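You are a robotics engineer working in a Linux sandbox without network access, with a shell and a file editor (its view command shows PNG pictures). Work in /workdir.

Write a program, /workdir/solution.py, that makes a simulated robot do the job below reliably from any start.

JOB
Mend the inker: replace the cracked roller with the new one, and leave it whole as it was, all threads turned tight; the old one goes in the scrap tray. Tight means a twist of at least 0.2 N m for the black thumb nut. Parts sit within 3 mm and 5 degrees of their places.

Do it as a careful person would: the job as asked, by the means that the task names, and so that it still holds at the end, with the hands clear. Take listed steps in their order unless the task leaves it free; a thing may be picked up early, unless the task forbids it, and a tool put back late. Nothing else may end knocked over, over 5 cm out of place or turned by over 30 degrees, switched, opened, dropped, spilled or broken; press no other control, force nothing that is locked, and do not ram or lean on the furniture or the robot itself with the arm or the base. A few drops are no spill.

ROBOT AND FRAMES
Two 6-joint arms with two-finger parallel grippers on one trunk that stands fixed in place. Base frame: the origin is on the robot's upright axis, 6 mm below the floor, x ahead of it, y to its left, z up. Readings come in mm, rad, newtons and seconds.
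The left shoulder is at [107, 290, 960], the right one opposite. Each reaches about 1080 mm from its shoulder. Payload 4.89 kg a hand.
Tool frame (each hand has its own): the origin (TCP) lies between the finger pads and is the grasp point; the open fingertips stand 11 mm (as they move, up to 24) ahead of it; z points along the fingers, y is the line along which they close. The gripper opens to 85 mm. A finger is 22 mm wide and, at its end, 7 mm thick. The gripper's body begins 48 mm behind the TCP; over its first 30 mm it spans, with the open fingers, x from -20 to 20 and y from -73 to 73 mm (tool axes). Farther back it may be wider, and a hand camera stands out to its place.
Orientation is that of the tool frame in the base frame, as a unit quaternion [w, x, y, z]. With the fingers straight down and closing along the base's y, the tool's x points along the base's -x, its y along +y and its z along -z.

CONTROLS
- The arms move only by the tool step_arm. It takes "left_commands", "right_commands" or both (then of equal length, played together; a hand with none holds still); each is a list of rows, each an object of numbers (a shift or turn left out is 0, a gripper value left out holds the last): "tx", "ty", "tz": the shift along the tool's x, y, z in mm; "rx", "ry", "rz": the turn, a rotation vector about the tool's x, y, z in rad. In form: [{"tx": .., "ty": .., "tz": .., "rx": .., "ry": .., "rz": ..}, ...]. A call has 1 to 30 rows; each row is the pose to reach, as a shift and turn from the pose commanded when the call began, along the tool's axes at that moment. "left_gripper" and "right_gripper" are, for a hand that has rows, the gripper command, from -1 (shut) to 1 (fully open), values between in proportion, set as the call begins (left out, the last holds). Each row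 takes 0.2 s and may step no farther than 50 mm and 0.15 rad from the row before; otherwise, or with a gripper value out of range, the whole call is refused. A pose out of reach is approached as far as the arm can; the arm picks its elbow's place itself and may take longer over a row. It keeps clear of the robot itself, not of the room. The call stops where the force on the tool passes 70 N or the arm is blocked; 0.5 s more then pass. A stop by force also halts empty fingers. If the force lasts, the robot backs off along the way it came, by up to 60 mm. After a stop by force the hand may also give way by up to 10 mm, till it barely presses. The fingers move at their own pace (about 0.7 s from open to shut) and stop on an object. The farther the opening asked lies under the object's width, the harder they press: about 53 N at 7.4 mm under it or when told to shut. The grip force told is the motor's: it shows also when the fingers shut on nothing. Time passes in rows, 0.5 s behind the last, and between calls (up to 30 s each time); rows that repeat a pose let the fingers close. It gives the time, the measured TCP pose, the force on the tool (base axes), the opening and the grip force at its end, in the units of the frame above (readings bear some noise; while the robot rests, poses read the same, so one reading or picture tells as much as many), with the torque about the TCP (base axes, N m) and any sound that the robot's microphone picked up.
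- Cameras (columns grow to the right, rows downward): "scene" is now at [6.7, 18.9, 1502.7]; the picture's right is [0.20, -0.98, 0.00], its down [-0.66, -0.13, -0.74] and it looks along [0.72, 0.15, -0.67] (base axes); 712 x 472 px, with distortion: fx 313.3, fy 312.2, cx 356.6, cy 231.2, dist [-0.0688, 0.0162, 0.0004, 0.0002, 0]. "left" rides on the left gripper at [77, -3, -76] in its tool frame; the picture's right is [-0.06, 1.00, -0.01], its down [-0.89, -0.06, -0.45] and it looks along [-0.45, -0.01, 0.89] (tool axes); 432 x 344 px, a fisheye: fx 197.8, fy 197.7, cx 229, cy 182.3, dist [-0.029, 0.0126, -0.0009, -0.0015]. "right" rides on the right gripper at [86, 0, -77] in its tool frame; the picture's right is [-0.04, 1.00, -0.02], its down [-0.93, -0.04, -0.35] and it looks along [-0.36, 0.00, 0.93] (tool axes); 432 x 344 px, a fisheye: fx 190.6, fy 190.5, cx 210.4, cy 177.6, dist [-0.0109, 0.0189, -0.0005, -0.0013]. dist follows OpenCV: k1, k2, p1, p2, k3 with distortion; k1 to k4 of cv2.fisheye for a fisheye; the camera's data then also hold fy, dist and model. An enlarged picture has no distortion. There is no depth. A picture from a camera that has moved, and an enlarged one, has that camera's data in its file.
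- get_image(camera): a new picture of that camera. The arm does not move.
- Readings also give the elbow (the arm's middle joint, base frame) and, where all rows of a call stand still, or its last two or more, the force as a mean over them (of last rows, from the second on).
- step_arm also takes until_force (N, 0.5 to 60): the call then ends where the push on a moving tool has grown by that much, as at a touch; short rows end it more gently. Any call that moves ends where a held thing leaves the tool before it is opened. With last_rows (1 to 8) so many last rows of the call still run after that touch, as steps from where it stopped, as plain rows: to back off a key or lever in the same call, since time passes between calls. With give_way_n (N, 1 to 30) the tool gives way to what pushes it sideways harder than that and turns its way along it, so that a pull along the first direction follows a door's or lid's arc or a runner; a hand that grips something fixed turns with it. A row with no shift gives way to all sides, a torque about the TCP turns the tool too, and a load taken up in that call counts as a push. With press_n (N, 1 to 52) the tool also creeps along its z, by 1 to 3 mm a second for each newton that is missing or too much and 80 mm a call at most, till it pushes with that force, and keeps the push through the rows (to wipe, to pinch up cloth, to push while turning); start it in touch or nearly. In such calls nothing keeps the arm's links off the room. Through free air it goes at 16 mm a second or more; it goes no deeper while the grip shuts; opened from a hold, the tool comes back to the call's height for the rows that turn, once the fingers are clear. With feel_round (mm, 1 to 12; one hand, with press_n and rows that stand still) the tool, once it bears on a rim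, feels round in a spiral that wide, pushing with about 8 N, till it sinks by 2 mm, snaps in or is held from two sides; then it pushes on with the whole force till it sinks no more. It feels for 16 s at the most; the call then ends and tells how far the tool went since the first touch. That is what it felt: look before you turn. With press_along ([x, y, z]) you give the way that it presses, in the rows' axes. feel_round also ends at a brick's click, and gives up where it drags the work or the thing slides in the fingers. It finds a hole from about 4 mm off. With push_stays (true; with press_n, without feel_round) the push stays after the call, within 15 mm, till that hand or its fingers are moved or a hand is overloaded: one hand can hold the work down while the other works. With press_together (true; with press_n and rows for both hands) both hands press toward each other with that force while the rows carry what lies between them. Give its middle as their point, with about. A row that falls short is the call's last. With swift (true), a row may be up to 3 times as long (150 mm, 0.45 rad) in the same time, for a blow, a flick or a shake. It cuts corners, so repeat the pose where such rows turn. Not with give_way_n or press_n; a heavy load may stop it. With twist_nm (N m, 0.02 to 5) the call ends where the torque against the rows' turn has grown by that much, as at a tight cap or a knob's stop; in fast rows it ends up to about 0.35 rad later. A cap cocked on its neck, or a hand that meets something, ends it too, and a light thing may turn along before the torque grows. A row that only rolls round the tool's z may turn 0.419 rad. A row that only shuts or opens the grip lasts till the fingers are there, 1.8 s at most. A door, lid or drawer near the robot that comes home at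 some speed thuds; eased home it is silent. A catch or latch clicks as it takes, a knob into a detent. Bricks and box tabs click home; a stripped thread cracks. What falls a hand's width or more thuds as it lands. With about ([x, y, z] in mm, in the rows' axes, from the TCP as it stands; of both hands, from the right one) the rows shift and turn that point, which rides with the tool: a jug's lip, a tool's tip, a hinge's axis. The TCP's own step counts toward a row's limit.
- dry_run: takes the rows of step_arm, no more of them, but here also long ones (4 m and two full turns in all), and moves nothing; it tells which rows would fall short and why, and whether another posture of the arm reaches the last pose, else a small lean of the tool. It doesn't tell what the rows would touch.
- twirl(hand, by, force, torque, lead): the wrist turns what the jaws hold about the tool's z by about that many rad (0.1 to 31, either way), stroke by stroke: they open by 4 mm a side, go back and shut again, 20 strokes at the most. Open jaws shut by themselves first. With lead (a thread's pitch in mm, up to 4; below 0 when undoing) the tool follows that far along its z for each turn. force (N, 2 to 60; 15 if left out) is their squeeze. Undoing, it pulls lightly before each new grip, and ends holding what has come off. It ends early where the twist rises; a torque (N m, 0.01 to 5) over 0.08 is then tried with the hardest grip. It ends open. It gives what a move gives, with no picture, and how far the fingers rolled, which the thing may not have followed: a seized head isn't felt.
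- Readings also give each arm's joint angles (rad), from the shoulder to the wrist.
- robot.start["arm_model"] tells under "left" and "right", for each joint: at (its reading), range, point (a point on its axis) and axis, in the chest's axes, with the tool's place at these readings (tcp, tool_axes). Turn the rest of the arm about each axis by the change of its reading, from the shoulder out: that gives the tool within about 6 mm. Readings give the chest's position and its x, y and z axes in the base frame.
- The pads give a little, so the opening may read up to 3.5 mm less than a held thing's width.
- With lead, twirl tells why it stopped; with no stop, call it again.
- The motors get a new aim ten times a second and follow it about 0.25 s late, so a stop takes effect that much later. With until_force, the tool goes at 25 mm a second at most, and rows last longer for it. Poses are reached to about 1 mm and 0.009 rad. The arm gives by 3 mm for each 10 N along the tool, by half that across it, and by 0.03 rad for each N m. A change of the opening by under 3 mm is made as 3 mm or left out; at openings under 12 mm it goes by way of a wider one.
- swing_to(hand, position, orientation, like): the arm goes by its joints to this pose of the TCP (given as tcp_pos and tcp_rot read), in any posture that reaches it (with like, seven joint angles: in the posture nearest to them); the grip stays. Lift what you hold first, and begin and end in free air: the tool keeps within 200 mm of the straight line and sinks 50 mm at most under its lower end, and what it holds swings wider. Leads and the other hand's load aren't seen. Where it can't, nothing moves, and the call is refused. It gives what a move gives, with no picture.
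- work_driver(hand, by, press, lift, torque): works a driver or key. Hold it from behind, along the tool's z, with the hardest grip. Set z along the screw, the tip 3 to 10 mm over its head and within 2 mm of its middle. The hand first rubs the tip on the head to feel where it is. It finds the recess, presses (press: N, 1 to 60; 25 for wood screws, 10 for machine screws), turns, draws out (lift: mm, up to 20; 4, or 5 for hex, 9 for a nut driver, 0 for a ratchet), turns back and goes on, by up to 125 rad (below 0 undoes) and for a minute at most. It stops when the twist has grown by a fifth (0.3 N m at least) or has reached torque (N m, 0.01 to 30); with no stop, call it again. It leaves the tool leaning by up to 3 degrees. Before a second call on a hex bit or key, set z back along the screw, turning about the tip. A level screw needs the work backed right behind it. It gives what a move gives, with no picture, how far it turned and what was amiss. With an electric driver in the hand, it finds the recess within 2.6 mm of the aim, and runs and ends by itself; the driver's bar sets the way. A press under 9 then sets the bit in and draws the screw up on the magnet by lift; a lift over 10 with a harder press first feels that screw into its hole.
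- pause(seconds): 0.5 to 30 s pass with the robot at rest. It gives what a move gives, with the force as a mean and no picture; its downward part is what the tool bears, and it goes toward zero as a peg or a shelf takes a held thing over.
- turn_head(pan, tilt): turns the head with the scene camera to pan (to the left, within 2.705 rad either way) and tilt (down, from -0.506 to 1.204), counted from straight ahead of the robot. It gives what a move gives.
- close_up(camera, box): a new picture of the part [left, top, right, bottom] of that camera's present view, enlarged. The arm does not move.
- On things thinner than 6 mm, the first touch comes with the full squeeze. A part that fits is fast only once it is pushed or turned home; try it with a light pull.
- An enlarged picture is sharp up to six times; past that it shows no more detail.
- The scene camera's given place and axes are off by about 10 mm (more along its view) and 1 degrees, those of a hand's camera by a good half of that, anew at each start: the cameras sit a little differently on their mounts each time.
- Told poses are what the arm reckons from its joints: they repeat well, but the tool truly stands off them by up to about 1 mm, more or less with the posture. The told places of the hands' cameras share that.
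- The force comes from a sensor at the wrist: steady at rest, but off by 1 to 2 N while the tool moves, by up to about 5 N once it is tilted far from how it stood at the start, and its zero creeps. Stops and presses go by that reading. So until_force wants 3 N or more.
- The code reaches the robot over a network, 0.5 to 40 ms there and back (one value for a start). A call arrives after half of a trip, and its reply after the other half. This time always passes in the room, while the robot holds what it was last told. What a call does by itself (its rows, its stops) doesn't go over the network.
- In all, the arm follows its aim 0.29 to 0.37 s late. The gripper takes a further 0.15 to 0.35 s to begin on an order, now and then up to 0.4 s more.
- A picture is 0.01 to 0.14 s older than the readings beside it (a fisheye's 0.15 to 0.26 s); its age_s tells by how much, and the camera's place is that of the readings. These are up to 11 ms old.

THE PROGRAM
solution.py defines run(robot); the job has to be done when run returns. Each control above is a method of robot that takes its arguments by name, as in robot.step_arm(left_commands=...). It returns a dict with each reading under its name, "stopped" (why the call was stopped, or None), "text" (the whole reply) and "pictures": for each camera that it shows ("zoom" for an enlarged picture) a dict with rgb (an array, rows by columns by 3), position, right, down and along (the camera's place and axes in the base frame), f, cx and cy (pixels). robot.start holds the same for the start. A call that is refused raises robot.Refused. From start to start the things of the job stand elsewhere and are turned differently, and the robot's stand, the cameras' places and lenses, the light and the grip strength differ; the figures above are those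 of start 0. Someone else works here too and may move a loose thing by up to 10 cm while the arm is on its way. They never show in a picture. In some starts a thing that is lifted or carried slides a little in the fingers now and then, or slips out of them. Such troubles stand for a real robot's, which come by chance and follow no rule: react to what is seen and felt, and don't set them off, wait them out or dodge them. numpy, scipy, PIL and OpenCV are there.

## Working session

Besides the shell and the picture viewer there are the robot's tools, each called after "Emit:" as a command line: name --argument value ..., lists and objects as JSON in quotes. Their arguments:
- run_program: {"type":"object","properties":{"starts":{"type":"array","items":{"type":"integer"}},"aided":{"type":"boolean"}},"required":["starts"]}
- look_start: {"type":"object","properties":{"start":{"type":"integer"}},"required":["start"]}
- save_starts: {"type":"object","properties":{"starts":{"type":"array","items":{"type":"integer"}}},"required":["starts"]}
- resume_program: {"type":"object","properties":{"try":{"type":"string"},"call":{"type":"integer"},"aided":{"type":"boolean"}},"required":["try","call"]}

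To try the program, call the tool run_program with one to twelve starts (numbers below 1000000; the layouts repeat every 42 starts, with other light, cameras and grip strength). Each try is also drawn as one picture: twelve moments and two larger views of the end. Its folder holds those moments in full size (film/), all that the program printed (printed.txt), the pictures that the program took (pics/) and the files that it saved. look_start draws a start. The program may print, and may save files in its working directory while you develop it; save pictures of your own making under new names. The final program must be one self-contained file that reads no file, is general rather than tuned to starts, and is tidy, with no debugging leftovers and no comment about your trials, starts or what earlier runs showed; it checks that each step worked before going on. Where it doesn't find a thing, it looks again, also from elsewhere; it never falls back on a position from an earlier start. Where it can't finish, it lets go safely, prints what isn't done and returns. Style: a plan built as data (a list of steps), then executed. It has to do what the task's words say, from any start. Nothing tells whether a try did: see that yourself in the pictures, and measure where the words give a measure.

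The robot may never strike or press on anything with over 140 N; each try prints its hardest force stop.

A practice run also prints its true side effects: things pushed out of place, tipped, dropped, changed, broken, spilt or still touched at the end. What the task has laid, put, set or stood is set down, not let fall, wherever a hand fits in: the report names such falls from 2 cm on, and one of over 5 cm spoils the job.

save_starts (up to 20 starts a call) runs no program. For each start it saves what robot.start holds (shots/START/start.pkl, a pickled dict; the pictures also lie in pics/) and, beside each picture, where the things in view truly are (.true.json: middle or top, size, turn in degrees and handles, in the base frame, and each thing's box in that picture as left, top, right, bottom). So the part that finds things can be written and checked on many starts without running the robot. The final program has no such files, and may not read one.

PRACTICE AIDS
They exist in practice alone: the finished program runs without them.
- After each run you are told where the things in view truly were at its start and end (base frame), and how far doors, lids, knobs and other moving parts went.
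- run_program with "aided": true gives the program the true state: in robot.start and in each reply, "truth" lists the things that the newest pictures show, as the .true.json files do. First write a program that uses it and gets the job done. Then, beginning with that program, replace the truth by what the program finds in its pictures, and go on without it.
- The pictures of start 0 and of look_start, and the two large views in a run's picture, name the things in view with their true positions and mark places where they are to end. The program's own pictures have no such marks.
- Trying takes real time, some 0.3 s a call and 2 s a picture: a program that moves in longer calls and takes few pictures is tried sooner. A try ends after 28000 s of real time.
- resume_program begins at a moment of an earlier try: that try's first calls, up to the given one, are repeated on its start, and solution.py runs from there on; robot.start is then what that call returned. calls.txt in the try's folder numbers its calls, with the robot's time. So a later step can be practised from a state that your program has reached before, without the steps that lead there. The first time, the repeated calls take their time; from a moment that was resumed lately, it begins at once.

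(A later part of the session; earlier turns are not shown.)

```bash
cd /workdir && cat src/60*.py
```

```text
# ---------------------------------------------------------------- what is known of the bench

WORK_HEIGHT = 740.0  # only where the first search begins; the cameras measure the table
LOW = 150.0  # below this height over the table, a hand may meet a small thing that the cameras missed
LEVELS = np.array([0, 75, 95, 120, 150, 180, 215, 235, 255, 275, 300, 340, 380])  # heights for crossing the table
HAND_MOUNT = (5, 5, 5, 0.008, 0.008, 0.008, 0)
HEAD_MOUNT = (10, 10, 15, 0.02, 0.02, 0.02, 0)


class Bench:
    """The robot, its cameras and where everything stands."""

    def __init__(self, robot):
        self.robot = robot
        self.arms = {name: Arm(robot, name, self.note_bump) for name in HANDS}
        self.mounts = {name: Placed(None, np.eye(4)) for name in (*HANDS, "scene")}
        self.first = {name: View(robot.start["pictures"][name], mount) for name, mount in self.mounts.items()}
        self.wide = {name: View(robot.start["pictures"][name], mount) for name, mount in self.mounts.items()}
        self.lenses = {name: inverse(arm.pose) @ self.wide[name].told for name, arm in self.arms.items()}
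        self.frame = self.hood = self.stud_caps = self.rack = self.tray = self.table = None
        self.parts, self.seats = {}, {}
        self.lookouts, self.first_places, self.blocked = [], [], []

    # Pictures

    def look(self, camera, points=None):
        """A camera's whole picture, or an enlarged one of these points."""
        wide = self.wide[camera]
        if camera in HANDS:
            self.arms[camera].rest()
            wide.told = self.arms[camera].pose @ self.lenses[camera]
        if points is None:
            view = View(self.robot.get_image(camera=camera)["pictures"][camera], wide.mount)
            wide.told = view.told
        else:
            pixels = wide.project(points)
            low = pixels.min(axis=0).clip(0, wide.size - 40)
            high = pixels.max(axis=0).clip(low + 40, wide.size)
            reply = self.robot.close_up(camera=camera, box=[int(v) for v in (*low, *high)])
            view = View(reply["pictures"]["zoom"], wide.mount)
        debug_look(self, camera, view)  #DBG
        return view

    def fingers(self, arm):
        return [Placed(pads_body(arm.opening), arm.pose), Placed(knuckles_body(arm.opening), arm.pose)]

    def parts_but(self, part):
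        return [other for name, other in self.parts.items() if not part or name != part.name]

    def things(self, without=None):
        """All things of the job but this part."""
        return [thing for thing in (self.frame, self.rack, self.tray) if thing] + self.parts_but(without)

    def home(self, arm):
        return shift(520, 600 * arm.side, 1230) @ DOWN

    def face(self, pan):
        self.robot.turn_head(pan=float(pan), tilt=0.75)
        self.robot.pause(seconds=0.5)
        return self.look("scene")

    # The first survey

    def survey(self):
        """Take stock of the bench. What is not found is looked for again, with the head and the hands swung aside."""
        for swing in (0.0, 0.25, -0.25):
            try:
                self.take_stock(swing)
                return
            except Trouble as trouble:
                print(f"Mishap: {trouble}.")
                self.rack = self.tray = self.table = None
        raise Trouble("the things of the job are not to be found")

    def take_stock(self, swing):
        """Find the inker, the rack, the tray and the other things, and calibrate the cameras on the way."""
        for mount in self.mounts.values():
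            mount.pose = np.eye(4)
        for arm in self.arms.values():
            arm.travel(self.home(arm), opening=85)
        inker, overview, closer = self.find_inker(swing)
        views, sights = [self.first[name] for name in HANDS], []
        self.lookouts = [("scene", None, overview)]
        for name, arm in self.arms.items():
            views.append(self.look(name))
            sights += self.calibrate(arm)
            self.measure(arm, inker, sights, swing)
            self.look_round(arm, inker)
        self.register(closer, inker)
        self.furnish(inker)
        rack_view = self.find_rack((closer, [inker], []))
        self.first_places = [Placed(part.body, part.pose, part.scale) for part in self.parts.values()]
        self.table = Table(self.frame.pose)
        self.find_tray([view for _, _, view in self.front_lookouts()])
        self.table.carve([view for _, _, view in self.lookouts] + views, self.things(), self.rack, self.tray)
        self.check_rack(rack_view)
        debug_survey(self, overview)  #DBG

    def find_inker(self, swing):
        """The inker as the head sees it, with the pictures that show it."""
        likeness, pose = spot_inker(self.face(swing), WORK_HEIGHT)
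        overview = self.face(np.arctan2(pose[1, 3], pose[0, 3]) + swing / 2)
        inker = Placed(self.whole_inker(), pose)
        closer = self.look("scene", apply(pose, block(both(70), both(190), (-20, 220))))
        results = []
        for scale in (0.91, 0.97, 1.03, 1.09):
            inker.scale = scale
            poses = search(closer, inker, [pose @ turn(z=a) for a in (-0.06, 0, 0.06)], grid((40, 24, 0), 4), 4, keep=1)
            score = best_fit(closer, inker, poses, (10, 10, 0, 0.01, 0.01, 0.05, 0.03), widths=(8, 4, 2, 1.5))
            results.append((score, levelled(inker.pose), inker.scale))
        score, inker.pose, inker.scale = max(results, key=lambda r: r[0])
        debug("spot", likeness, [r[0] for r in results], inker.pose[:3, 3], inker.scale)  #DBG
        if min(likeness, score) < 0.45:
            raise Trouble("the inker is not to be seen")
        return inker, overview, closer

    @staticmethod
    def assembly(frame):
        """The parts where they sit in the whole inker."""
        scale, foot, parts = frame.scale, STACK_FOOT, []
        for name, radius in (("cracked roller", 22.0), ("copper roller", 17.85), ("cream roller", 14.1)):
            parts.append(Roller(name, radius, frame.at(z=foot + radius), scale))
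            foot += 2 * radius
        parts.append(Bridge("bridge", frame.at(z=FRAME_TOP + BRIDGE_HALF), scale))
        return parts + [Nut(f"{side} nut", frame.at(y=SIDE[side] * STUD_Y, z=BRIDGE_TOP + NUT_HALF), scale)
                        for side in HANDS]

    def whole_inker(self):
        frame = Placed(frame_body(), np.eye(4))
        return Body(*frame.body.solids, *[apply(part.pose, part.body.solids[0]) for part in self.assembly(frame)])

    def calibrate(self, arm):
        """Find where the hand's camera really sits, by the fingers that it sees."""
        mount, sights = self.mounts[arm.name], []
        for opening in (30, 85):
            arm.grip(opening)
            view = self.look(arm.name, apply(arm.pose, block(both(22), both(opening / 2 + 20), (-30, 35))))
            pads, knuckles = self.fingers(arm)
            sights.append((view, [pads], [knuckles]))
        results = []
        for pose in search(view, pads, [pads.pose], grid((18, 18, 18), 1.5), 1.5, [knuckles], keep=3):
            mount.pose = shift(*view.told[:3, :3].T @ (pads.pose - pose)[:3, 3])
            fit(sights, {mount: HAND_MOUNT})
            results.append((sum(support(v, things[0], others) for v, things, others in sights), mount.pose))
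        mount.pose = max(results, key=lambda r: r[0])[1]
        debug("fingers", arm.name, [r[0] for r in results], motion(mount.pose) * [1, 1, 1, 57, 57, 57])  #DBG
        return sights

    def measure(self, arm, inker, sights, swing):
        """Fit the inker and the hand's camera to views from two sides."""
        for number, bearing in enumerate((0.15 + swing, 0.9 + swing)):
            facing = inker.at(z=100) @ turn(z=-arm.side * bearing) @ turn(y=-0.62) @ DOWN
            arm.travel(arm.within_reach(facing @ shift(-80, 0, -250)))
            view = self.look(arm.name, apply(inker.matrix, block(both(65), both(135), (0, 200))))
            if number == 0:
                across = grid((70, 50, 0), 4) @ arm.pose[:3, :3].T
                along = [shift(*d * arm.pose[:3, 2]) @ inker.pose for d in range(-40, 41, 16)]
                poses = search(view, inker, along, across, 4, keep=3)
                best_fit(view, inker, poses, (10, 10, 10, 0, 0, 0.03, 0), self.fingers(arm), (8, 4, 2))
            sights.append((view, [inker], self.fingers(arm)))
        fit(sights, {inker: (10, 10, 10, 0, 0, 0.03, 0.03), **{self.mounts[name]: HAND_MOUNT for name in HANDS}},
            (8, 5, 3, 2, 1.2))
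        scores = [support(view, inker, others) for view, _, others in sights[-2:]]
        debug("measure", arm.name, scores, inker.pose[:3, 3], np.degrees(heading(inker.pose)), inker.scale, motion(self.mounts[arm.name].pose) * [1, 1, 1, 57, 57, 57])  #DBG
        if min(scores) < 0.4:
            raise Trouble("the hand's camera does not confirm the inker")

    def look_round(self, arm, inker):
        """Take pictures of the table before and behind the inker, to compare later ones with."""
        before = arm.within_reach(inker.pose @ shift(-150, 230 * arm.side, 400) @ DOWN)
        above = inker.pose @ shift(15, 40 * arm.side, 275)
        turned = [arm.within_reach(above @ turn(z=a) @ DOWN) for a in np.arange(-3, 3.1, 0.2)]
        possible = [tool for tool in turned if abs(arm.posture(tool)[1]) < ROLL_LIMIT - 0.1]
        behind = max(possible, key=lambda tool: tool[0, 0])
        for tool in (before, behind):
            arm.travel(tool)
            self.lookouts.append((arm.name, tool, self.look(arm.name)))
        arm.travel(before, self.home(arm))

    def register(self, view, inker):
        """Correct the head's camera so that it sees the inker where the hands do."""
        seen = search(view, inker, [inker.pose], grid((90, 60, 0), 3), 3, keep=1)[0]
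        view.mount.pose = view.mount.pose @ shift(*view.pose[:3, :3].T @ (inker.pose - seen)[:3, 3])
        fit([(view, [inker], [])], {view.mount: (20, 20, 30, 0.02, 0.02, 0.02, 0)}, (10, 6, 3, 1.5))

    def furnish(self, inker):
        """Take note of the inker's frame and parts. Empty hands pass outside its hood, parts outside its stud caps."""
        self.frame = Placed(frame_body(), inker.pose, inker.scale)
        self.hood = Placed(Body(block(both(35), both(112), (0, 200))), inker.pose, inker.scale)
        caps = [block(both(25), (end * (STUD_Y - 3), end * 112), (0, STUD_TOP)) for end in (1, -1)]
        self.stud_caps = Placed(Body(*caps), inker.pose, inker.scale)
        self.parts = {part.name: part for part in self.assembly(self.frame)}
        self.seats = {name: inverse(self.frame.pose) @ part.pose for name, part in self.parts.items()}
        self.seats["new roller"] = self.seats["cracked roller"]
        for part in self.parts.values():
            part.spot, = self.spots(part, "inker")

    def front_lookouts(self):
        """The head's lookout, and those of the hands that lie before the inker."""
        return [self.lookouts[0], *self.lookouts[-2::-2]]

    def find_rack(self, inker_sight):
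        """Look for the rack from one place after the other; gives a close view of it."""
        for camera, tool, overview in self.front_lookouts():
            arm = self.arms.get(camera)
            if arm:
                arm.travel(tool)
            view = self.match_rack(camera, overview, inker_sight)
            if arm:
                arm.travel(self.home(arm))
            if self.rack:
                return view
        raise Trouble("the rack with the new roller is not to be seen")

    def match_rack(self, camera, overview, inker_sight):
        """Take a close view of the bluest bar in the overview, and take note if it shows the new roller in its rack."""
        scale = self.frame.scale
        red, green, blue = np.moveaxis(overview.tone, 2, 0)
        blueness = blue - 0.7 * red - 0.3 * green
        spots = apply(self.frame.at(z=RACK_SEAT_Z), grid((250, 600, 0), 6))

        def mean_at(points):
            pixels = overview.project(spots[:, None] + scale * points @ self.frame.pose[:3, :3].T)
            return sample(blueness, pixels).mean(axis=1)

        along = np.linspace(-55, 55, 9)
        beside = np.maximum(*[mean_at(block((x,), along, (0,))) for x in both(50)])
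        contrast = mean_at(block((-14, 0, 14), along, (0,))) - beside
        roller = Roller("new roller", 22.0, placed(self.frame.pose, spots[contrast.argmax()]), scale)
        view = self.look(camera, apply(roller.pose, block((-250, 170), both(170), (-35, 10))))
        rack = Placed(rack_body(), at_height(roller.pose, self.frame.pose[2, 3]), scale)
        turned = [rack.pose @ turn(z=a) for a in np.arange(-0.2, 0.21, 0.04)]
        poses = search(view, rack, turned, grid((160, 120, 0), 4), 4)
        score = best_fit(view, rack, poses, (5, 5, 0, 0, 0, 0.03, 0), [roller])
        fit([inker_sight, (view, [rack], [roller])],
            {self.mounts["scene"]: HEAD_MOUNT, rack: (5, 5, 0, 0, 0, 0.02, 0)}, (3, 1.5))
        poses = search(view, roller, [placed(rack.pose, roller.pose[:3, 3])], grid((20, 20, 0), 2), 2, [rack], keep=2)
        found = best_fit(view, roller, poses, roller.loose, [rack])
        debug("rack", contrast.max(), score, found, rack.pose[:3, 3], np.degrees(heading(rack.pose)), roller.pose[:3, 3], motion(view.mount.pose) * [1, 1, 1, 57, 57, 57])  #DBG
        if min(score, found) > 0.45:
            self.rack, self.parts[roller.name] = rack, roller
            roller.spot = min(self.rack_spots(roller), key=lambda spot: gap(spot.pose, roller.pose))
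        return view

    def check_rack(self, view):
        """The grain of the rack's floor runs across it; edges that don't belong to a thing that stands there."""
        rack = self.rack
        floor = block(np.arange(-150, 151), np.arange(-60, 61), (8,)).reshape(301, 121, 3)
        pixels = view.project(apply(rack.matrix, floor))
        bolts = [post(10, (8, 14)) + [x, 0, 0] for x in both(146)]
        walls = Placed(Body(*rack.body.solids[1:], *bolts), rack.pose, rack.scale)
        hidden = sample(covered(view, [walls, *self.parts.values()], 6).astype(np.float32), pixels) > 0
        slope = cv2.Sobel(cv2.GaussianBlur(sample(view.tone, pixels), (0, 0), 1.5), -1, 1, 0, scale=1 / 8)
        edges = floor[(np.abs(slope).max(axis=2) > 0.04) & ~ndimage.binary_dilation(hidden, iterations=3)]
        debug("rack edges", len(edges))  #DBG
        if len(edges) > 80:
            foot = edges[edges[:, 0] < edges[:, 0].min() + 50].mean(axis=0)
            self.table.mark(apply(rack.matrix, foot.clip(max=RACK_SEATS[-1])), 28, 115)

    def find_tray(self, views):
        pose, width, length = red_rectangle(self.table, views, [self.frame, self.rack, *self.parts.values()])
        if pose is None:
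            raise Trouble("the scrap tray is not to be seen")
        self.tray = Tray(pose, width, length)

    # Looking at the parts

    def nearby(self, part):
        return [thing for thing in self.things(part) if thing.distance(part.extent(part.pose)).min() < 120]
< truncated lines 272-419 >
....extent(part.pose, 25))[0]], ground)
            best = max(best, (score, part.pose), key=lambda r: r[0])
            if score > part.sure:
                break
        return best

    def look_from(self, viewpoints, part, points):
        """A sight of the part from the first viewpoint that a hand gets to, with that hand and the line of sight."""
        for _, arm, tool, line in viewpoints[:20]:
            with suppress(Trouble):
                self.go(arm, tool, 85, limit=20)
                return (self.look(arm.name, points), [part], self.fingers(arm) + self.things(part)), arm, line
        raise Trouble("no camera gets there")

    def weigh(self, part, sights, ground):
        """Leave the part where it suits both sights best and neither floats nor sinks in; gives the certainty."""
        def judged(pose, resting):
            part.settle(pose)
            spreads = (*part.loose[:2], 3, *part.loose[3:]) if resting else part.astray
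            fit(sights, {part: spreads}, (6, 3, 1.5) if resting else (16, 10, 6, 3, 1.5))
            score = np.mean([certainty(view, part, others) for view, _, others in sights])
            proof = max(sum(np.sum(evidence(view, part, others)[2] - 0.2) for view, _, others in sights), 0.0)
            misfit = max(self.overlap(part, part.pose), resting * abs((part.pose - pose)[2, 3]))
            debug("   weigh", round(part.lie, 2), round(score, 2), round(proof), round(misfit, 1), part.pose[:3, 3], part.pose[:3, 2])  #DBG
            merit = proof * np.exp(-(misfit / 5) ** 2) * (1.0 if resting else 0.8)
            return merit, score * np.exp(-(misfit / 6) ** 4), part.pose

        results = [judged(part.pose, False)]
        below = np.linspace(part.pose[:3, 3], at_height(part.pose, self.frame.pose[2, 3])[:3, 3], 400)
        solid = np.min([thing.distance(below) for thing in self.things(part)], axis=0) < 0
        ground = placed(ground, below[solid.argmax() if solid.any() else -1])
        poses = [seat.pose for seat in self.seats_for(part) if gap(seat.pose, part.pose)[0] < 15]
        for (view, _, others), lie in product(sights, part.lies):
            poses += search(view, part, part.rests(ground, lie, part.yaws), grid((12, 12, 0), 1.5), 2.0, others, keep=1)
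        _, score, part.pose = max(results + [judged(pose, True) for pose in poses], key=lambda r: r[0])
        debug_view(view, [part], others, f"second {score:.2f}")  #DBG
        return score

    def overlap(self, part, pose):
        """How deep the part would reach into the table or into other things. A loose part may have given way."""
        inside = [solid - (solid - solid.mean(axis=0)) * [0, share, 0]
                  for solid in part.body.solids for share in (0, 0.35, 0.7, 1)]
        points = apply(pose, part.scale * np.vstack([np.zeros(3), *inside]))
        depths = [-thing.distance(points).min() for thing in (self.frame, self.rack)]
        depths += [-other.distance(points if other.spot.holder else points[:1]).min() for other in self.parts_but(part)]
        return max(*depths, self.frame.pose[2, 3] - points[:, 2].min())

    # Places for the parts

    def spots(self, part, place):
        """Where the part can go in this place, the best first."""
        if place == "inker":
            seat = self.seats[part.name]
            return [Spot(self.frame.pose @ seat, self.frame, part.scale * part.free_at - seat[2, 3])]
        if place == "tray":
            return [Spot(self.tray.at(z=TRAY_FLOOR + part.foot), self.tray, TRAY_RIM - TRAY_FLOOR)]
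        if isinstance(part, Bridge):
            return [part.spot] if part.lie else self.free_spots(part)
        if isinstance(part, Nut):
            return [spot._replace(cost=spot.cost + self.hardship(part, spot.pose)) for spot in self.free_spots(part)]
        in_rack = [] if part.scrap else self.rack_spots(part)
        return in_rack + [spot._replace(cost=spot.cost + 3) for spot in self.free_spots(part)]

    def hardship(self, nut, pose):
        """What speaks against turning the nut on from this pose, if it is still overturned there."""
        nut, things = copy(nut), self.things(nut)
        nut.settle(pose)
        nut.cramped = False
        grasps = sorted(nut.grasps(), key=lambda pair: pair[0])[:2] if nut.lie else []
        costs = [self.crowding(arm, nut.pose @ spin @ grasp, nut.gape, things)
                 for arm, spin, (_, grasp) in product(self.arms.values(), nut.spins[::9], grasps)]
        return min(min(costs, default=0.0), 20.0)

    def seats_for(self, part):
        return self.spots(part, "inker") + (self.rack_spots(part) if isinstance(part, Roller) else [])

    def lies_in(self, part, place):
        """Whether the part, as last seen, is where it has to end in this place."""
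        if place == "tray":
            return self.tray.is_under(part.pose) and (part.pose - self.tray.pose)[2, 3] < TRAY_FLOOR + part.foot + 8
        if place == "aside":
            return part.spot.holder is self.rack and close(part.pose, part.spot.pose, 9, 0.12)
        distance, angle = gap(part.pose, self.frame.pose @ self.seats[part.name])
        return distance < 3 and (part.tight if isinstance(part, Nut) else angle < 0.06)

    def rack_spots(self, part):
        seats = [self.rack.at(x, 0, RACK_SEAT_Z) for x in RACK_SEATS]
        depth = part.scale * (RACK_TOP + BEARING - RACK_SEAT_Z)
        return [Spot(seat, self.rack, depth, 0.1 * rank) for rank, seat in enumerate(seats)
                if all(other.distance(seat[None, :3, 3]) > 25 for other in self.parts_but(part))]

    def footprint(self, part):
        """Offsets to the part's outline when it lies level and square to the inker."""
        return part.hull_points()[::2] * [1, 1, 0] @ self.frame.pose[:3, :3].T

    def room(self, part, points):
        """How far these points are from the table's edge and from anything but this part."""
        return np.min([self.table.room(points), *[thing.distance(points) for thing in self.things(part)]], axis=0)

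    def free_spots(self, part):
        """Bare places on the table, near the inker's front and apart from the edge and from other things."""
        offsets = grid((220, 480, 0), 15)
        middles = apply(self.frame.pose, offsets)
        points = (middles[:, None] + self.footprint(part) + 8 * UP).reshape(-1, 3)
        room = self.room(part, points).reshape(len(middles), -1).min(axis=1)
        handy = (part.handy[0], np.copysign(part.handy[1], self.seats[part.name][1, 3]), 0)
        x, y, _ = offsets.T
        traffic = (abs(x - LANE) < 45) * np.where(self.rack.distance(middles) < 300, 1.3, 0.5)
        costs = np.linalg.norm(offsets - handy, axis=1) / 200 + x.clip(0) / 100 + (36 - room).clip(0) / 16 + traffic
        if isinstance(part, Nut):  # it leaves the inker's front to the bridge, and it may roll
            costs += (abs(y) < 130) + (self.table.front + 120 - x).clip(0) / 45
        spots = []
        for _ in range(14):
            best = np.argmin(np.where(room > 15, costs, IMPOSSIBLE))
            if room[best] > 15:
                spots += [Spot(pose, None, 0.0, costs[best])
                          for pose in part.set_downs(placed(self.frame.pose, middles[best]))]
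            room[np.linalg.norm(offsets - offsets[best], axis=1) < 70] = 0
        # Where the fingers reach below the part, they come to rest before it does.
        return spots + [Spot(raised(spot.pose, 6), None, 0.0, spot.cost + 8) for spot in spots]

    # Room to move

    def crowding(self, arm, tool, opening, things, load=None, roll_limit=ROLL_LIMIT):
        """What speaks against this tool pose: about 1 for each limit that is just kept."""
        spare, roll, links = arm.posture(tool)
        if spare < 3 or abs(roll) > roll_limit:
            return IMPOSSIBLE
        tips, rest = hand_points(opening)
        points = apply(tool, np.vstack([tips, rest] if load is None else [tips, rest, tips, load]))
        near = [thing.barrier(tool).distance(points) for thing in things if np.hypot(*(thing.pose - tool)[:2, 3]) < 300]
        room = np.min([points[:, 2] - self.frame.pose[2, 3], *near], axis=0)
        bones = np.linspace(links[:, :3], links[:, 3:6], 8).reshape(-1, 3)
        girth = np.tile(links[:, 6], 8)
        arm_room = (np.minimum(self.frame.distance(bones), bones[:, 2] - self.frame.pose[2, 3]) - girth).min()
        shortfalls = [(12 - spare) / 8, (1.0 - room[:len(tips)].min()) / 0.5,
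                      (4 - room[len(tips):].min()) / 2, (20 - arm_room) / 6]
        clear = np.array([self.table.distance(points).min(axis=1), (self.table.distance(bones) - girth).min(axis=1)])
        hindrance = 4 * np.logaddexp(0, (8 - clear) / 6) + 0.3 * np.logaddexp(0, (50 - clear) / 20)
        failures = sum(close(tool, *place) for place in self.blocked)
        return float(np.exp(np.minimum(shortfalls, 8)).sum() + np.sum(hindrance * [0.7, 0.3]) + 3 * failures)

    def go(self, arm, goal, opening=None, part=None, hold=None, limit=500):
        """Take the hand, with what it holds, to a pose in free air. The fingers open wider only there."""
        narrower = opening if opening is not None and opening < arm.opening + 4 else None
        cost, stops = self.route(arm, goal, arm.opening if narrower is None else narrower, part, hold)
        if cost > limit:
            self.blocked.append((goal, 25, 0.3))
            raise Trouble(f"the {arm.name} hand finds no way")
        self.park(*[other for other in self.arms.values() if other is not arm])
        pace = 14 if part else 40  # a part that slips out runs on at the hand's speed
        last_leg = arm.way([arm.aim, *stops][-2], goal, 10)
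        gentle = [pose[2, 3] < self.frame.pose[2, 3] + LOW and gap(pose, goal)[0] < LOW for pose in last_leg]
        if sum(gentle) > 2:
            swift = stops[:-1] + last_leg[:gentle.index(True)][-1:]
            if swift:
                arm.travel(*swift, opening=narrower, pace=pace)
            arm.travel(goal, opening=narrower, until_force=8)
        else:
            arm.travel(*stops, opening=narrower, pace=pace)
        if opening and narrower is None:
            arm.grip(opening)

    def note_bump(self, arm):
        """Keep later moves off what this arm has met: a thing under the hand, or one that is taller than it seemed."""
        point = arm.pose[:3, 3]
        self.blocked.append((arm.pose, 40, 0.15))
        if self.table and "blocked" in arm.stopped:
            self.table.mark(point, 350, 300 * (self.table.heights[0] > 100))
        elif self.table and self.hood.distance(point[None])[0] > 60:
            self.table.mark(point, 25, min(point[2] - self.frame.pose[2, 3] - 15, LOW))

    def park(self, *arms):
        for arm in arms:
            if gap(arm.pose, self.home(arm))[0] > 20:
                arm.travel(*self.route(arm, self.home(arm), arm.opening)[1])

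    def route(self, arm, goal, opening, part=None, hold=None):
        """The best way to a pose: how crowded it is once the hand has risen, and its stops."""
        if close(arm.aim, goal, 25, 0.3):
            return 0.0, [goal]
        load, things, legs = apply(hold, part.hull_points()) if part else np.zeros((0, 3)), self.things(part), {}

        def crowding(start, end, upright=False):
            key = start.tobytes(), end.tobytes(), upright
            if key not in legs:
                cover, sag = ([], 0) if upright else ([self.stud_caps], 10) if part else ([self.hood], 6)
                legs[key] = max(self.crowding(arm, raised(pose, -sag), opening, things + cover, load, ROLL_LIMIT + 0.1)
                                for pose in arm.way(start, end, 20))
            return legs[key]

        best = np.inf, None, None
        for cost, stops in sorted(self.ways(arm, goal, part), key=lambda way: way[0]):
            across = 0.0
            for leg in zip(stops, stops[1:]):
                if cost + across < best[0]:
                    across = max(across, crowding(*leg))
            if cost + across < best[0]:
                rising, sinking = crowding(arm.aim, stops[0], True), crowding(goal, stops[-1], True)
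                best = min(best, (cost + across + max(rising, sinking), max(across, sinking), stops),
                           key=lambda way: way[0])
        stops = [arm.aim, *best[2], goal]
        debug("  route", round(best[0], 1), round(best[1], 1), [(inverse(self.frame.pose) @ p)[:3, 3].round().astype(int).tolist() for p in stops])  #DBG
        return best[1], [stop for last, stop in zip(stops, stops[1:]) if stop is not last]

    def ways(self, arm, goal, part):
        """Ways up, across and down, each with a cost for its height and for what lies below.

        A part that falls from high up can bounce off the table, most of all off the inker's sloping cheeks.
        So it is carried low, and changes its height next to the inker, at the first stop of an exit.
        """
        ground = self.frame.pose[2, 3]

        def column(pose):
            return [arm.within_reach(at_height(pose, level)) if pose[2, 3] < level else pose
                    for level in (arm.aim[2, 3], goal[2, 3], *ground + LEVELS)]

        cost = 2.0 + self.exposure(part, [arm.aim, goal])
        ways = [(cost, stops) for stops in zip(column(arm.aim), column(goal))]
        leaves, enters = self.hood.distance([at_height(pose, ground + 70)[:3, 3] for pose in (arm.aim, goal)]) < 0
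        if part and leaves != enters:
            order = 1 if leaves else -1
            inner, outer = (arm.aim, goal)[::order]
            axes = self.frame.pose[:3, :2] * [1, np.copysign(1, (inverse(self.frame.pose) @ inner)[1, 3])]
            for cost, *shifts in part.exits:
                vias = [at_height(shift(*axes @ xy) @ inner, ground + 70) for xy in shifts]
                cost += self.exposure(part, [vias[0], *vias, outer])
                for high, low in product(zip(column(inner), column(vias[0])), zip(*map(column, [*vias, outer]))):
                    ways.append((cost, (*high, *low)[::order]))
        for cost, stops in ways:
            points = np.array([stop[:3, 3] for stop in (arm.aim, *stops, goal)])
            lengths, heights = np.linalg.norm(np.diff(points[:, :2], axis=0), axis=1), points[:, 2] - ground
            risk = lengths @ np.maximum(heights[:-1], heights[1:]) ** 2 / 3e6 if part else 0.0
            yield cost + risk + np.abs(np.diff(heights)).sum() / 400, stops

    def exposure(self, part, stops):
        """What speaks against carrying the part by these stops: the loose parts over which it would hang."""
        loose = [other for other in self.parts_but(part) if not other.spot.holder]
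        if not part or not loose:
            return 0.0
        points = [at_height(stop, self.frame.pose[2, 3] + 12)[:3, 3] for stop in stops]
        shadows = np.linspace(points[:-1], points[1:], 8).reshape(-1, 1, 3) + self.footprint(part)
        return min(0.25 * sum(any(other.distance(shadow).min() < 12 for other in loose) for shadow in shadows), 2.5)
```

```bash
cd /workdir && sed -n 268,425p src/60*.py
```

```text
    # Looking at the parts

    def nearby(self, part):
        return [thing for thing in self.things(part) if thing.distance(part.extent(part.pose)).min() < 120]

    def confirm(self, arm, part):
        """Look at a part that lies before the hand and correct its pose; tells whether it is there."""
        view = self.look(arm.name, part.extent(part.pose, 16))
        others, believed = self.fingers(arm) + self.nearby(part), part.pose
        poses = [believed, *search(view, part, [believed], grid((12, 12, 0), 1), 1, others, keep=2)]
        score = best_fit(view, part, poses, part.loose, others, judge=certainty)
        debug("  confirm", part.name, round(score, 2), motion(inverse(believed) @ part.pose) * [1, 1, 1, 57, 57, 57], part.pose[:3, 3], debug_truth(part.name, part.pose[:3, 3]))  #DBG
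        debug_view(view, [part], others, f"{part.name} {score:.2f}")  #DBG
        there = score > 0.7 * part.sure
        if not there:
            part.pose = believed
        return there

    def confirm_tray(self, arm, needed):
        """Whether the hand's camera sees red on this share of the place where the tray is taken to be."""
        view = self.look(arm.name)
        floor = Placed(Body(self.tray.body.solids[0]), self.tray.pose)
        shown = covered(view, [floor]) & ~covered(view, [*self.fingers(arm), *self.parts.values()], 4)
        share = np.sum(red_pixels(view, 0.16)[shown]) / max(shown.sum(), 1)
        debug("  tray red", round(share, 2), shown.sum(), self.tray.pose[:3, 3], debug_truth("tray"))  #DBG
        debug_view(view, [self.tray], self.fingers(arm), f"tray {share:.2f}")  #DBG
        return share > needed

    def sight(self, arm, part, hold, spot, onlooker=None):
        """How the part lies in the hand and where its spot is, by one picture from that hand or from the other."""
        goal, hands = spot.pose, [arm, onlooker] if onlooker else [arm]
        for reach, tilt, step in ((14, 0.3, 1), (44, 0.9, 2)):
            part.pose = arm.pose @ hold
            corners = [part.extent(pose, reach) for pose in (part.pose, raised(goal, spot.depth))]
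            view = self.look(hands[-1].name, np.vstack(corners))
            if not part.fills(arm):
                raise Trouble(f"the {part.name} left the hand")
            fingers = [piece for hand in hands for piece in self.fingers(hand)]
            tilts = [arm.pose @ placed(turn(y=a) @ hold, hold[:3, 3]) for a in np.arange(-tilt, tilt + 0.01, 0.05)]
            offsets = grid((reach, 0, 10 * step), step) @ arm.pose[:3, :3].T
            poses = [arm.pose @ hold, *search(view, part, tilts, offsets, step, fingers, keep=2 * step)]
            score = best_fit(view, part, poses, part.gripped, fingers, judge=certainty)
            debug("  in hand", part.name, round(score, 2), motion(inverse(arm.pose @ hold) @ part.pose) * [1, 1, 1, 57, 57, 57], part.pose[:3, 3], debug_truth(part.name, part.pose[:3, 3]))  #DBG
            debug_view(view, [part], fingers, f"held {score:.2f}")  #DBG
            if score > part.sure - 0.05:
                break
        if score < 0.3:
            raise Trouble(f"the {part.name} is not to be seen in the hand")
        if spot.holder in (self.frame, self.rack):
            holder = Placed(spot.holder.body, spot.holder.pose, spot.holder.scale)
            fit([(view, [holder], [*fingers, *self.parts.values()])], {holder: (1.5, 1.5, 0.5, 0, 0, 0.004, 0)})
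            goal = holder.pose @ inverse(spot.holder.pose) @ goal
            debug("  holder", round(support(view, holder, [*fingers, *self.parts.values()]), 2), motion(inverse(spot.holder.pose) @ holder.pose) * [1, 1, 1, 57, 57, 57])  #DBG
            debug_view(view, [part, holder], [*fingers, *self.parts.values()], f"held {score:.2f}")  #DBG
        return inverse(arm.pose) @ part.pose, goal

    # Finding a part that was moved or dropped

    def find(self, part):
        """Follow one lead after the other, till a hand's camera is sure of the part."""
        last, results = levelled(part.pose), []
        for point in self.leads(part):
            if all(np.linalg.norm(point - tried) > 30 for _, _, tried in results):
                results.append((0.0, last, point))
                with suppress(Trouble):
                    results[-1] = (*self.examine(copy(part), placed(last, point)), point)
                if results[-1][0] > part.sure:
                    break
        score, pose, _ = max(results, key=lambda r: r[0])
        if score < 0.7 * part.sure:
            raise Trouble(f"the {part.name} is not to be found")
        part.settle(pose)
        part.spot, part.stray = Spot(part.pose, None, 0.0), True
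        for seat in self.seats_for(part):
            x, y, z = (pose - seat.pose)[:3, 3]
            if np.hypot(x, y) < 5 and -5 < z < seat.depth and not part.lie:
                part.spot = seat._replace(depth=seat.depth - z)
        debug("  found", part.name, round(score, 2), pose[:3, 3], np.degrees(rotvec(pose)), part.lie, part.spot.depth, debug_truth(part.name, pose[:3, 3]))  #DBG

    def leads(self, part):
        """Points on which the part may rest: its seats, and what has changed since the first survey."""
        last, table = part.pose[:3, 3], self.frame.pose[2, 3]
        top = self.frame.at(z=BRIDGE_TOP if isinstance(part, Nut) else FRAME_TOP)[2, 3]
        seats = [at_height(seat.pose, top if seat.holder is self.frame else table + 20)[:3, 3]
                 for seat in self.seats_for(part)]
        seats.sort(key=lambda seat: np.hypot(*(seat - last)[:2]))
        yield from (seat for seat in seats if np.hypot(*(seat - last)[:2]) < 20)
        size = 2 * np.prod(np.ptp(part.hull_points(), axis=0)[:2])
        excused = self.first_places + self.parts_but(part)
        for camera, tool, before in self.lookouts:
            patches = self.table.changes(before, self.revisit(camera, tool), excused)
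            patches.sort(key=lambda patch: abs(np.log(patch[1] / size)) + np.hypot(*(patch[0] - last)[:2]) / 150)
            debug("  patches", camera, [(p[:2].round(), a) for p, a in patches[:6]], debug_truth(part.name, last))  #DBG
            yield from (middle + 4 * UP for middle, area in patches[:3] if area > 0.04 * size)
        loose = [other.pose[:3, 3] for other in self.parts_but(part) if not other.spot.holder]
        yield from [np.r_[point[:2], table + 4] for point in (last, *loose)] + seats

    def revisit(self, camera, tool):
        """A new picture from one of the first survey's lookouts."""
        if camera in HANDS:
            self.go(self.arms[camera], tool, 85, limit=np.inf)
        else:
            self.park(*self.arms.values())
        return self.look(camera)

    def find_neighbours(self, part):
        """Find again the loose things that a stray part may have pushed."""
        points = apply(part.pose, part.hull_points())
        if self.tray.filled.distance(points).min() < 100 and not isinstance(part, Nut):
            with suppress(Trouble):
                self.find_tray([self.revisit(camera, tool) for camera, tool, _ in self.front_lookouts()])
        for other in self.parts_but(part):
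            if not other.spot.holder and other.distance(points).min() < 20:
                with suppress(Trouble):
                    self.find(other)

    def viewpoints(self, part, point):
        """Ways to look at this point, the best first: the cost, the hand, its pose and the line of sight."""
        options, things = [], self.things(part) + [Placed(self.hood.body, self.hood.pose, 1.08 * self.hood.scale)]
        bearings, leans, distances = (0, -0.7, 0.7, -1.4, 1.4), (0, 0.3, 0.6), (130, 200, 280)
        for arm, bearing, lean, distance in product(self.arms.values(), bearings, leans, distances):
            tool = placed(self.frame.pose, point) @ turn(z=bearing) @ turn(y=-lean) @ DOWN @ shift(-50, 0, -distance)
            line = (tool @ self.lenses[arm.name])[:3, 3] - point
            ray = point + np.linspace(0.2, 0.9, 15)[:, None] * line
            hidden = np.minimum(self.frame.distance(ray), self.table.distance(ray)[0]).min() < 8
            options.append((self.crowding(arm, tool, 85, things) + distance / 100 + lean + 4 * hidden,
                            arm, tool, unit(line)))
        return sorted((option for option in options if option[0] < 12), key=lambda option: option[0])

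    def examine(self, part, ground):
        """Look for the part round the origin of ground, from two sides; gives the best pose with its certainty."""
        around = grid((60, 60, 0), 3)
        lying = [(part.rests(ground, lie, part.yaws), around) for lie in part.lies]
        propped = [(part.rests(ground, 0, part.yaws, slope), around) for slope in part.slopes]
        for seat in self.seats_for(part):
            if np.hypot(*(seat.pose - ground)[:2, 3]) < 45:
                heights = block((0,), (0,), np.arange(0, seat.depth + 5, 2))
                lying.append(([seat.pose @ turn(x=a) for a in np.arange(-0.3, 0.31, 0.05)], heights))
        middles = np.array([lying[i][0][0][:3, 3] for i in (0, -1)])
        options, span = self.viewpoints(part, middles.mean(axis=0)), 45 + 0.8 * part.hull_points().max()
        corners = [middle + block(both(span), both(span), both(20)) for middle in middles]
        first, arm, line = self.look_from(options, part, np.vstack(corners))
        options.sort(key=lambda option: option[0] + (option[1] is not arm) + 25 * max(option[3] @ line, 0.75))
        (view, _, others), best = first, (0.0, part.pose)
        for guesses, hiding, leeway in ((lying, others, np.inf), (propped, (), 12)):
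            poses = [pose for guess in guesses for pose in search(view, part, *guess, 3, hiding, keep=3)
                     if self.overlap(part, pose) < leeway]
            score = best_fit(view, part, poses, part.astray, others, (8, 4, 2, 1.2), plausibility)
            debug("  examine", guesses is propped, ground[:3, 3], round(score, 2), part.pose[:3, 3], np.degrees(rotvec(part.pose)))  #DBG
            debug_view(view, [part], others, f"examine {score:.2f}")  #DBG
            if score > max(0.5 * part.sure, best[0]):
                score = self.weigh(part, [first, self.look_from(options, part, part.extent(part.pose, 25))[0]], ground)
            best = max(best, (score, part.pose), key=lambda r: r[0])
            if score > part.sure:
                break
        return best

    def look_from(self, viewpoints, part, points):
```

```bash
cd /workdir && cat src/50*.py
```

```text
# ---------------------------------------------------------------- the loose parts

# A place for a part: its pose there, the thing that holds it, how far it has to rise to come free,
# and what speaks against that place.
Spot = namedtuple("Spot", "pose holder depth cost", defaults=[0.0])
LANE = -132.0  # where parts are carried along the inker's front


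class Part(Placed):
    """A loose part.

    half is half its width in the fingers, foot how far it reaches below its origin, and lie how far
    it is overturned about its y. A stray part lies where no hand has put it; a cramped one can only be
    reached by a makeshift grasp, which will do to set it aside. Each kind of part also tells:
    spins: the turns that leave its shape alike;
    lies, yaws, slopes: the ways in which it can rest (degrees), the last with one end propped on something;
    leans, makeshifts: the hand's slants about the closing line (degrees), each with an offset from the middle;
    loose, gripped, astray: the spreads of a fit at rest, in the hand and anywhere else;
    sure: the certainty from which a fit leaves no doubt;
    exits: ways out of the inker, each a cost and its stops as shifts (x, y outward) from over the seat;
    handy: where it is best set aside (x, y outward).
    """

    spins, sides = [np.eye(4)], both(np.pi / 2)
    lies, yaws, slopes = (0,), np.arange(-90, 90, 4), ()
    leans = [(0, 0), (-7, 0), (7, 0), (-14, 0), (14, 0), (-22, 0), (22, 0), (30, 0)]
    makeshifts = list(product((0, *both(15), *both(30), *both(45)), (0, *both(25), *both(45))))
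    exits = [(0.0, (-110, 0)), (0.2, (LANE, 0)), *[(0.3, (-120, y)) for y in both(70)],
             *[(0.4, (LANE, 0), (LANE, y)) for y in (*both(220), *both(300))], *[(1.0, (-60, y)) for y in both(190)]]
    handy = (-110, 0)

    def __init__(self, name, body, half, foot, pose, scale):
        super().__init__(body, pose, scale)
        self.name, self.half, self.foot = name, half * scale, foot * scale
        self.spot, self.lie = Spot(pose, None, 0.0), 0.0
        self.tight = self.stray = self.cramped = False

    @property
    def gape(self):
        return 2 * self.half + (9 if self.cramped else 16)

    def adjust(self, change):
        self.pose = self.pose @ turn(y=-self.lie) @ nudge(change) @ turn(y=self.lie)

    def settle(self, pose):
        """Take note that the part rests at this pose."""
        self.pose = pose

    def grasp(self, side, lean, off, depth):
        """The tool's pose in the part's frame, with the fingertips this far below the part's origin."""
        ahead = (depth - 11 * abs(np.sin(lean))) / np.cos(lean)
        return turn(z=side) @ DOWN @ shift(x=off) @ turn(y=lean) @ shift(z=ahead - fingertip(2 * self.half))

    def grasps(self, leans=None, depths=None):
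        """Pairs of what speaks against a grasp and that grasp."""
        leans = leans or (self.makeshifts if self.cramped else self.leans)
        depths = depths or (self.depths if self.cramped else self.depths[:-1])
        return [(8 * np.radians(lean) ** 2 + abs(off) / 40 + 0.08 * (depths[0] - depth),
                 turn(y=-self.lie) @ self.grasp(side, np.radians(lean), off, depth))
                for side in self.sides for lean, off in leans for depth in depths]

    def approach(self, tool):
        """The tool's poses on its way to this grasp: over the part, right before it and round it."""
        near = tool @ shift(*20 * unit(tool[2, :3] * [1, 0, 1]))
        return raised(near, 18 + self.half), near, tool

    def fills(self, arm):
        """Whether the fingers are shut on something as wide as this part."""
        return arm.squeeze > 5 and -4 < arm.opening - 2 * self.half < 2.5

    def extent(self, pose, margin=0.0):
        """The corners of a box round the part at this pose."""
        corners = self.scale * self.body.corners
        return apply(pose, block(*zip(corners.min(axis=0) - margin, corners.max(axis=0) + margin)))

    def rests(self, ground, lie, yaws, slope=0):
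        """The part's poses when it rests that way on the origin of ground."""
        lie = turn(x=np.radians(slope)) @ turn(y=np.radians(lie))
        lie = raised(lie, -self.scale * apply(lie, self.body.corners)[:, 2].min())
        return [ground @ turn(z=np.radians(yaw)) @ lie for yaw in yaws]

    def set_downs(self, ground):
        """The poses in which a hand may leave the part there."""
        return self.rests(ground, 0, [0])

    def hull_points(self):
        """Points along the edges of a box round each of the part's solids."""
        boxes = [self.scale * np.c_[solid.min(axis=0), solid.max(axis=0)] for solid in self.body.solids]
        return np.vstack([block(xs, np.linspace(*ys, 2 + int(np.ptp(ys) / 20)), zs) for xs, ys, zs in boxes])


class Roller(Part):
    spins = [turn(y=a) for a in np.radians(np.arange(-48, 49, 4))]
    slopes = [slope for slope in range(-75, 76, 15) if slope]
    leans = Part.leans + [(15, 20), (20, 28), (25, 36)]
    depths, free_at = (15, 11, 5), FRAME_TOP + BEARING
    loose = (3, 3, 1.5, 0.01, 0, 0.03, 0)
    gripped = (0.5, 3, 3, 0.05, 0, 0.005, 0)
    astray = (6, 6, 6, 0.1, 0, 0.1, 0)

    def __init__(self, name, radius, pose, scale):
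        super().__init__(name, roller_body(radius), radius, radius, pose, scale)
        self.scrap = name == "cracked roller"
        self.sure = 0.45 if self.scrap else 0.6  # worn grey rubber shows faint edges


class Bridge(Part):
    """An overturned bridge is righted by passing it from hand to hand, each taking it off its middle."""

    lies = (0, 64, -64, 90, -90, 180)
    handy = (-175, 0)  # there it also stops a dropped roller
    depths, free_at, sure = (10, 6, 1), STUD_TOP + BRIDGE_HALF, 0.68
    loose = (3, 3, 1, 0.005, 0.01, 0.03, 0)
    gripped = (0.5, 3, 3, 0.05, 0.01, 0.005, 0)
    astray = (6, 6, 6, 0.1, 0.1, 0.1, 0)

    def __init__(self, name, pose, scale):
        super().__init__(name, bridge_body(), BRIDGE_WIDTH / 2, BRIDGE_FOOT, pose, scale)

    def settle(self, pose):
        quarters = round(np.arctan2(-pose[2, 0], pose[2, 2]) / (np.pi / 2))
        self.pose, self.lie = pose, quarters * np.pi / 2
        self.half = self.scale * (BRIDGE_HALF if quarters % 2 else BRIDGE_WIDTH / 2)

    def grasps(self, leans=None, depths=None):
        if not self.lie:
            return super().grasps(leans, depths)
        slants, depth = ((0, 15, -15), 8) if abs(self.lie) < 2 else ((30, -30), self.scale * BRIDGE_HALF - 1.3)
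        return super().grasps(list(product(slants, both(28))), (depth, depth - 1.5))


class Nut(Part):
    """An overturned nut is righted by a quarter turn at a time, in a slanting hand."""

    spins = [turn(z=a) for a in np.radians(np.arange(-180, 180, 10))]
    lies, yaws = (0, 37, 90, 180), np.arange(-180, 180, 20)
    sides, leans = (0.0,), [(0, 0), (-8, 0), (-14, 0)]
    makeshifts = [(lean, lean / 7 + off) for lean in (0, *both(12), *both(22), *both(32), *both(45), -58)
                  for off in (0, *both(5))]
    exits, handy = [(0.0, (0, 60)), (0.0, (0, 95)), (0.2, (0, 120)), (0.7, (-30, 60)), (1.5, (-110, 0))], (-60, 170)
    free_at = STUD_TOP + NUT_HALF
    loose = (3, 3, 0.7, 0, 0, 0.1, 0)
    gripped = (3, 0.5, 2, 0.01, 0.04, 0, 0)
    astray = (5, 5, 5, 0.1, 0.1, 0.1, 0)

    def __init__(self, name, pose, scale):
        super().__init__(name, nut_body(), 13.6, NUT_HALF, pose, scale)
        self.depths = (self.foot - 2.5, 1.0)
        self.thread = 0.0  # the angle for which it is known to run on its stud

    def settle(self, pose):
        x, y, z = pose[2, :3]
        self.lie = 0.0 if z > 0.94 else np.arccos(max(z, -1.0))
        self.spins, self.sides = (Nut.spins, Nut.sides) if abs(z) > 0.94 else (Part.spins, (0.0, np.pi))
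        self.pose = pose if abs(z) > 0.94 else pose @ turn(z=np.arctan2(-y, -x))

    @property
    def sure(self):
        return 0.46 if self.lie else 0.55  # black on black, the hub shows faint edges

    @property
    def next_lie(self):
        return self.lie if self.cramped else np.pi / 2 if self.lie > 1.8 else 0.0

    def approach(self, tool):
        near = tool @ shift(z=-20)
        return raised(near, 18 + self.half), near, tool

    def grasps(self, leans=None, depths=None):
        if self.cramped or not self.lie:
            return super().grasps(leans, depths)
        ends = self.rests(np.eye(4), np.degrees(self.lie), [0])[0], self.set_downs(np.eye(4))[0]
        tips, grasps = hand_points(2 * self.half)[0], []
        for slant, side, off in product((0, *both(0.17)), (0, np.pi), (0, *both(4), *both(8))):
            grasp = shift(z=2.4) @ turn(y=slant - (self.lie + self.next_lie) / 2) @ turn(z=side) @ DOWN @ shift(x=off)
            ahead = min((apply(end @ grasp, tips)[:, 2].min() - 1.7) / -(end @ grasp)[2, 2] for end in ends)
            cover = ahead + fingertip(2 * self.half)
            if cover > 0.5:
                grasps.append((abs(off) / 8 + abs(8 - cover) / 4, grasp @ shift(z=ahead)))
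        return grasps

    def set_downs(self, ground):
        if self.lie:
            return self.rests(raised(ground, 2), np.degrees(self.next_lie), range(90, 271, 45))
        return super().set_downs(ground)
```

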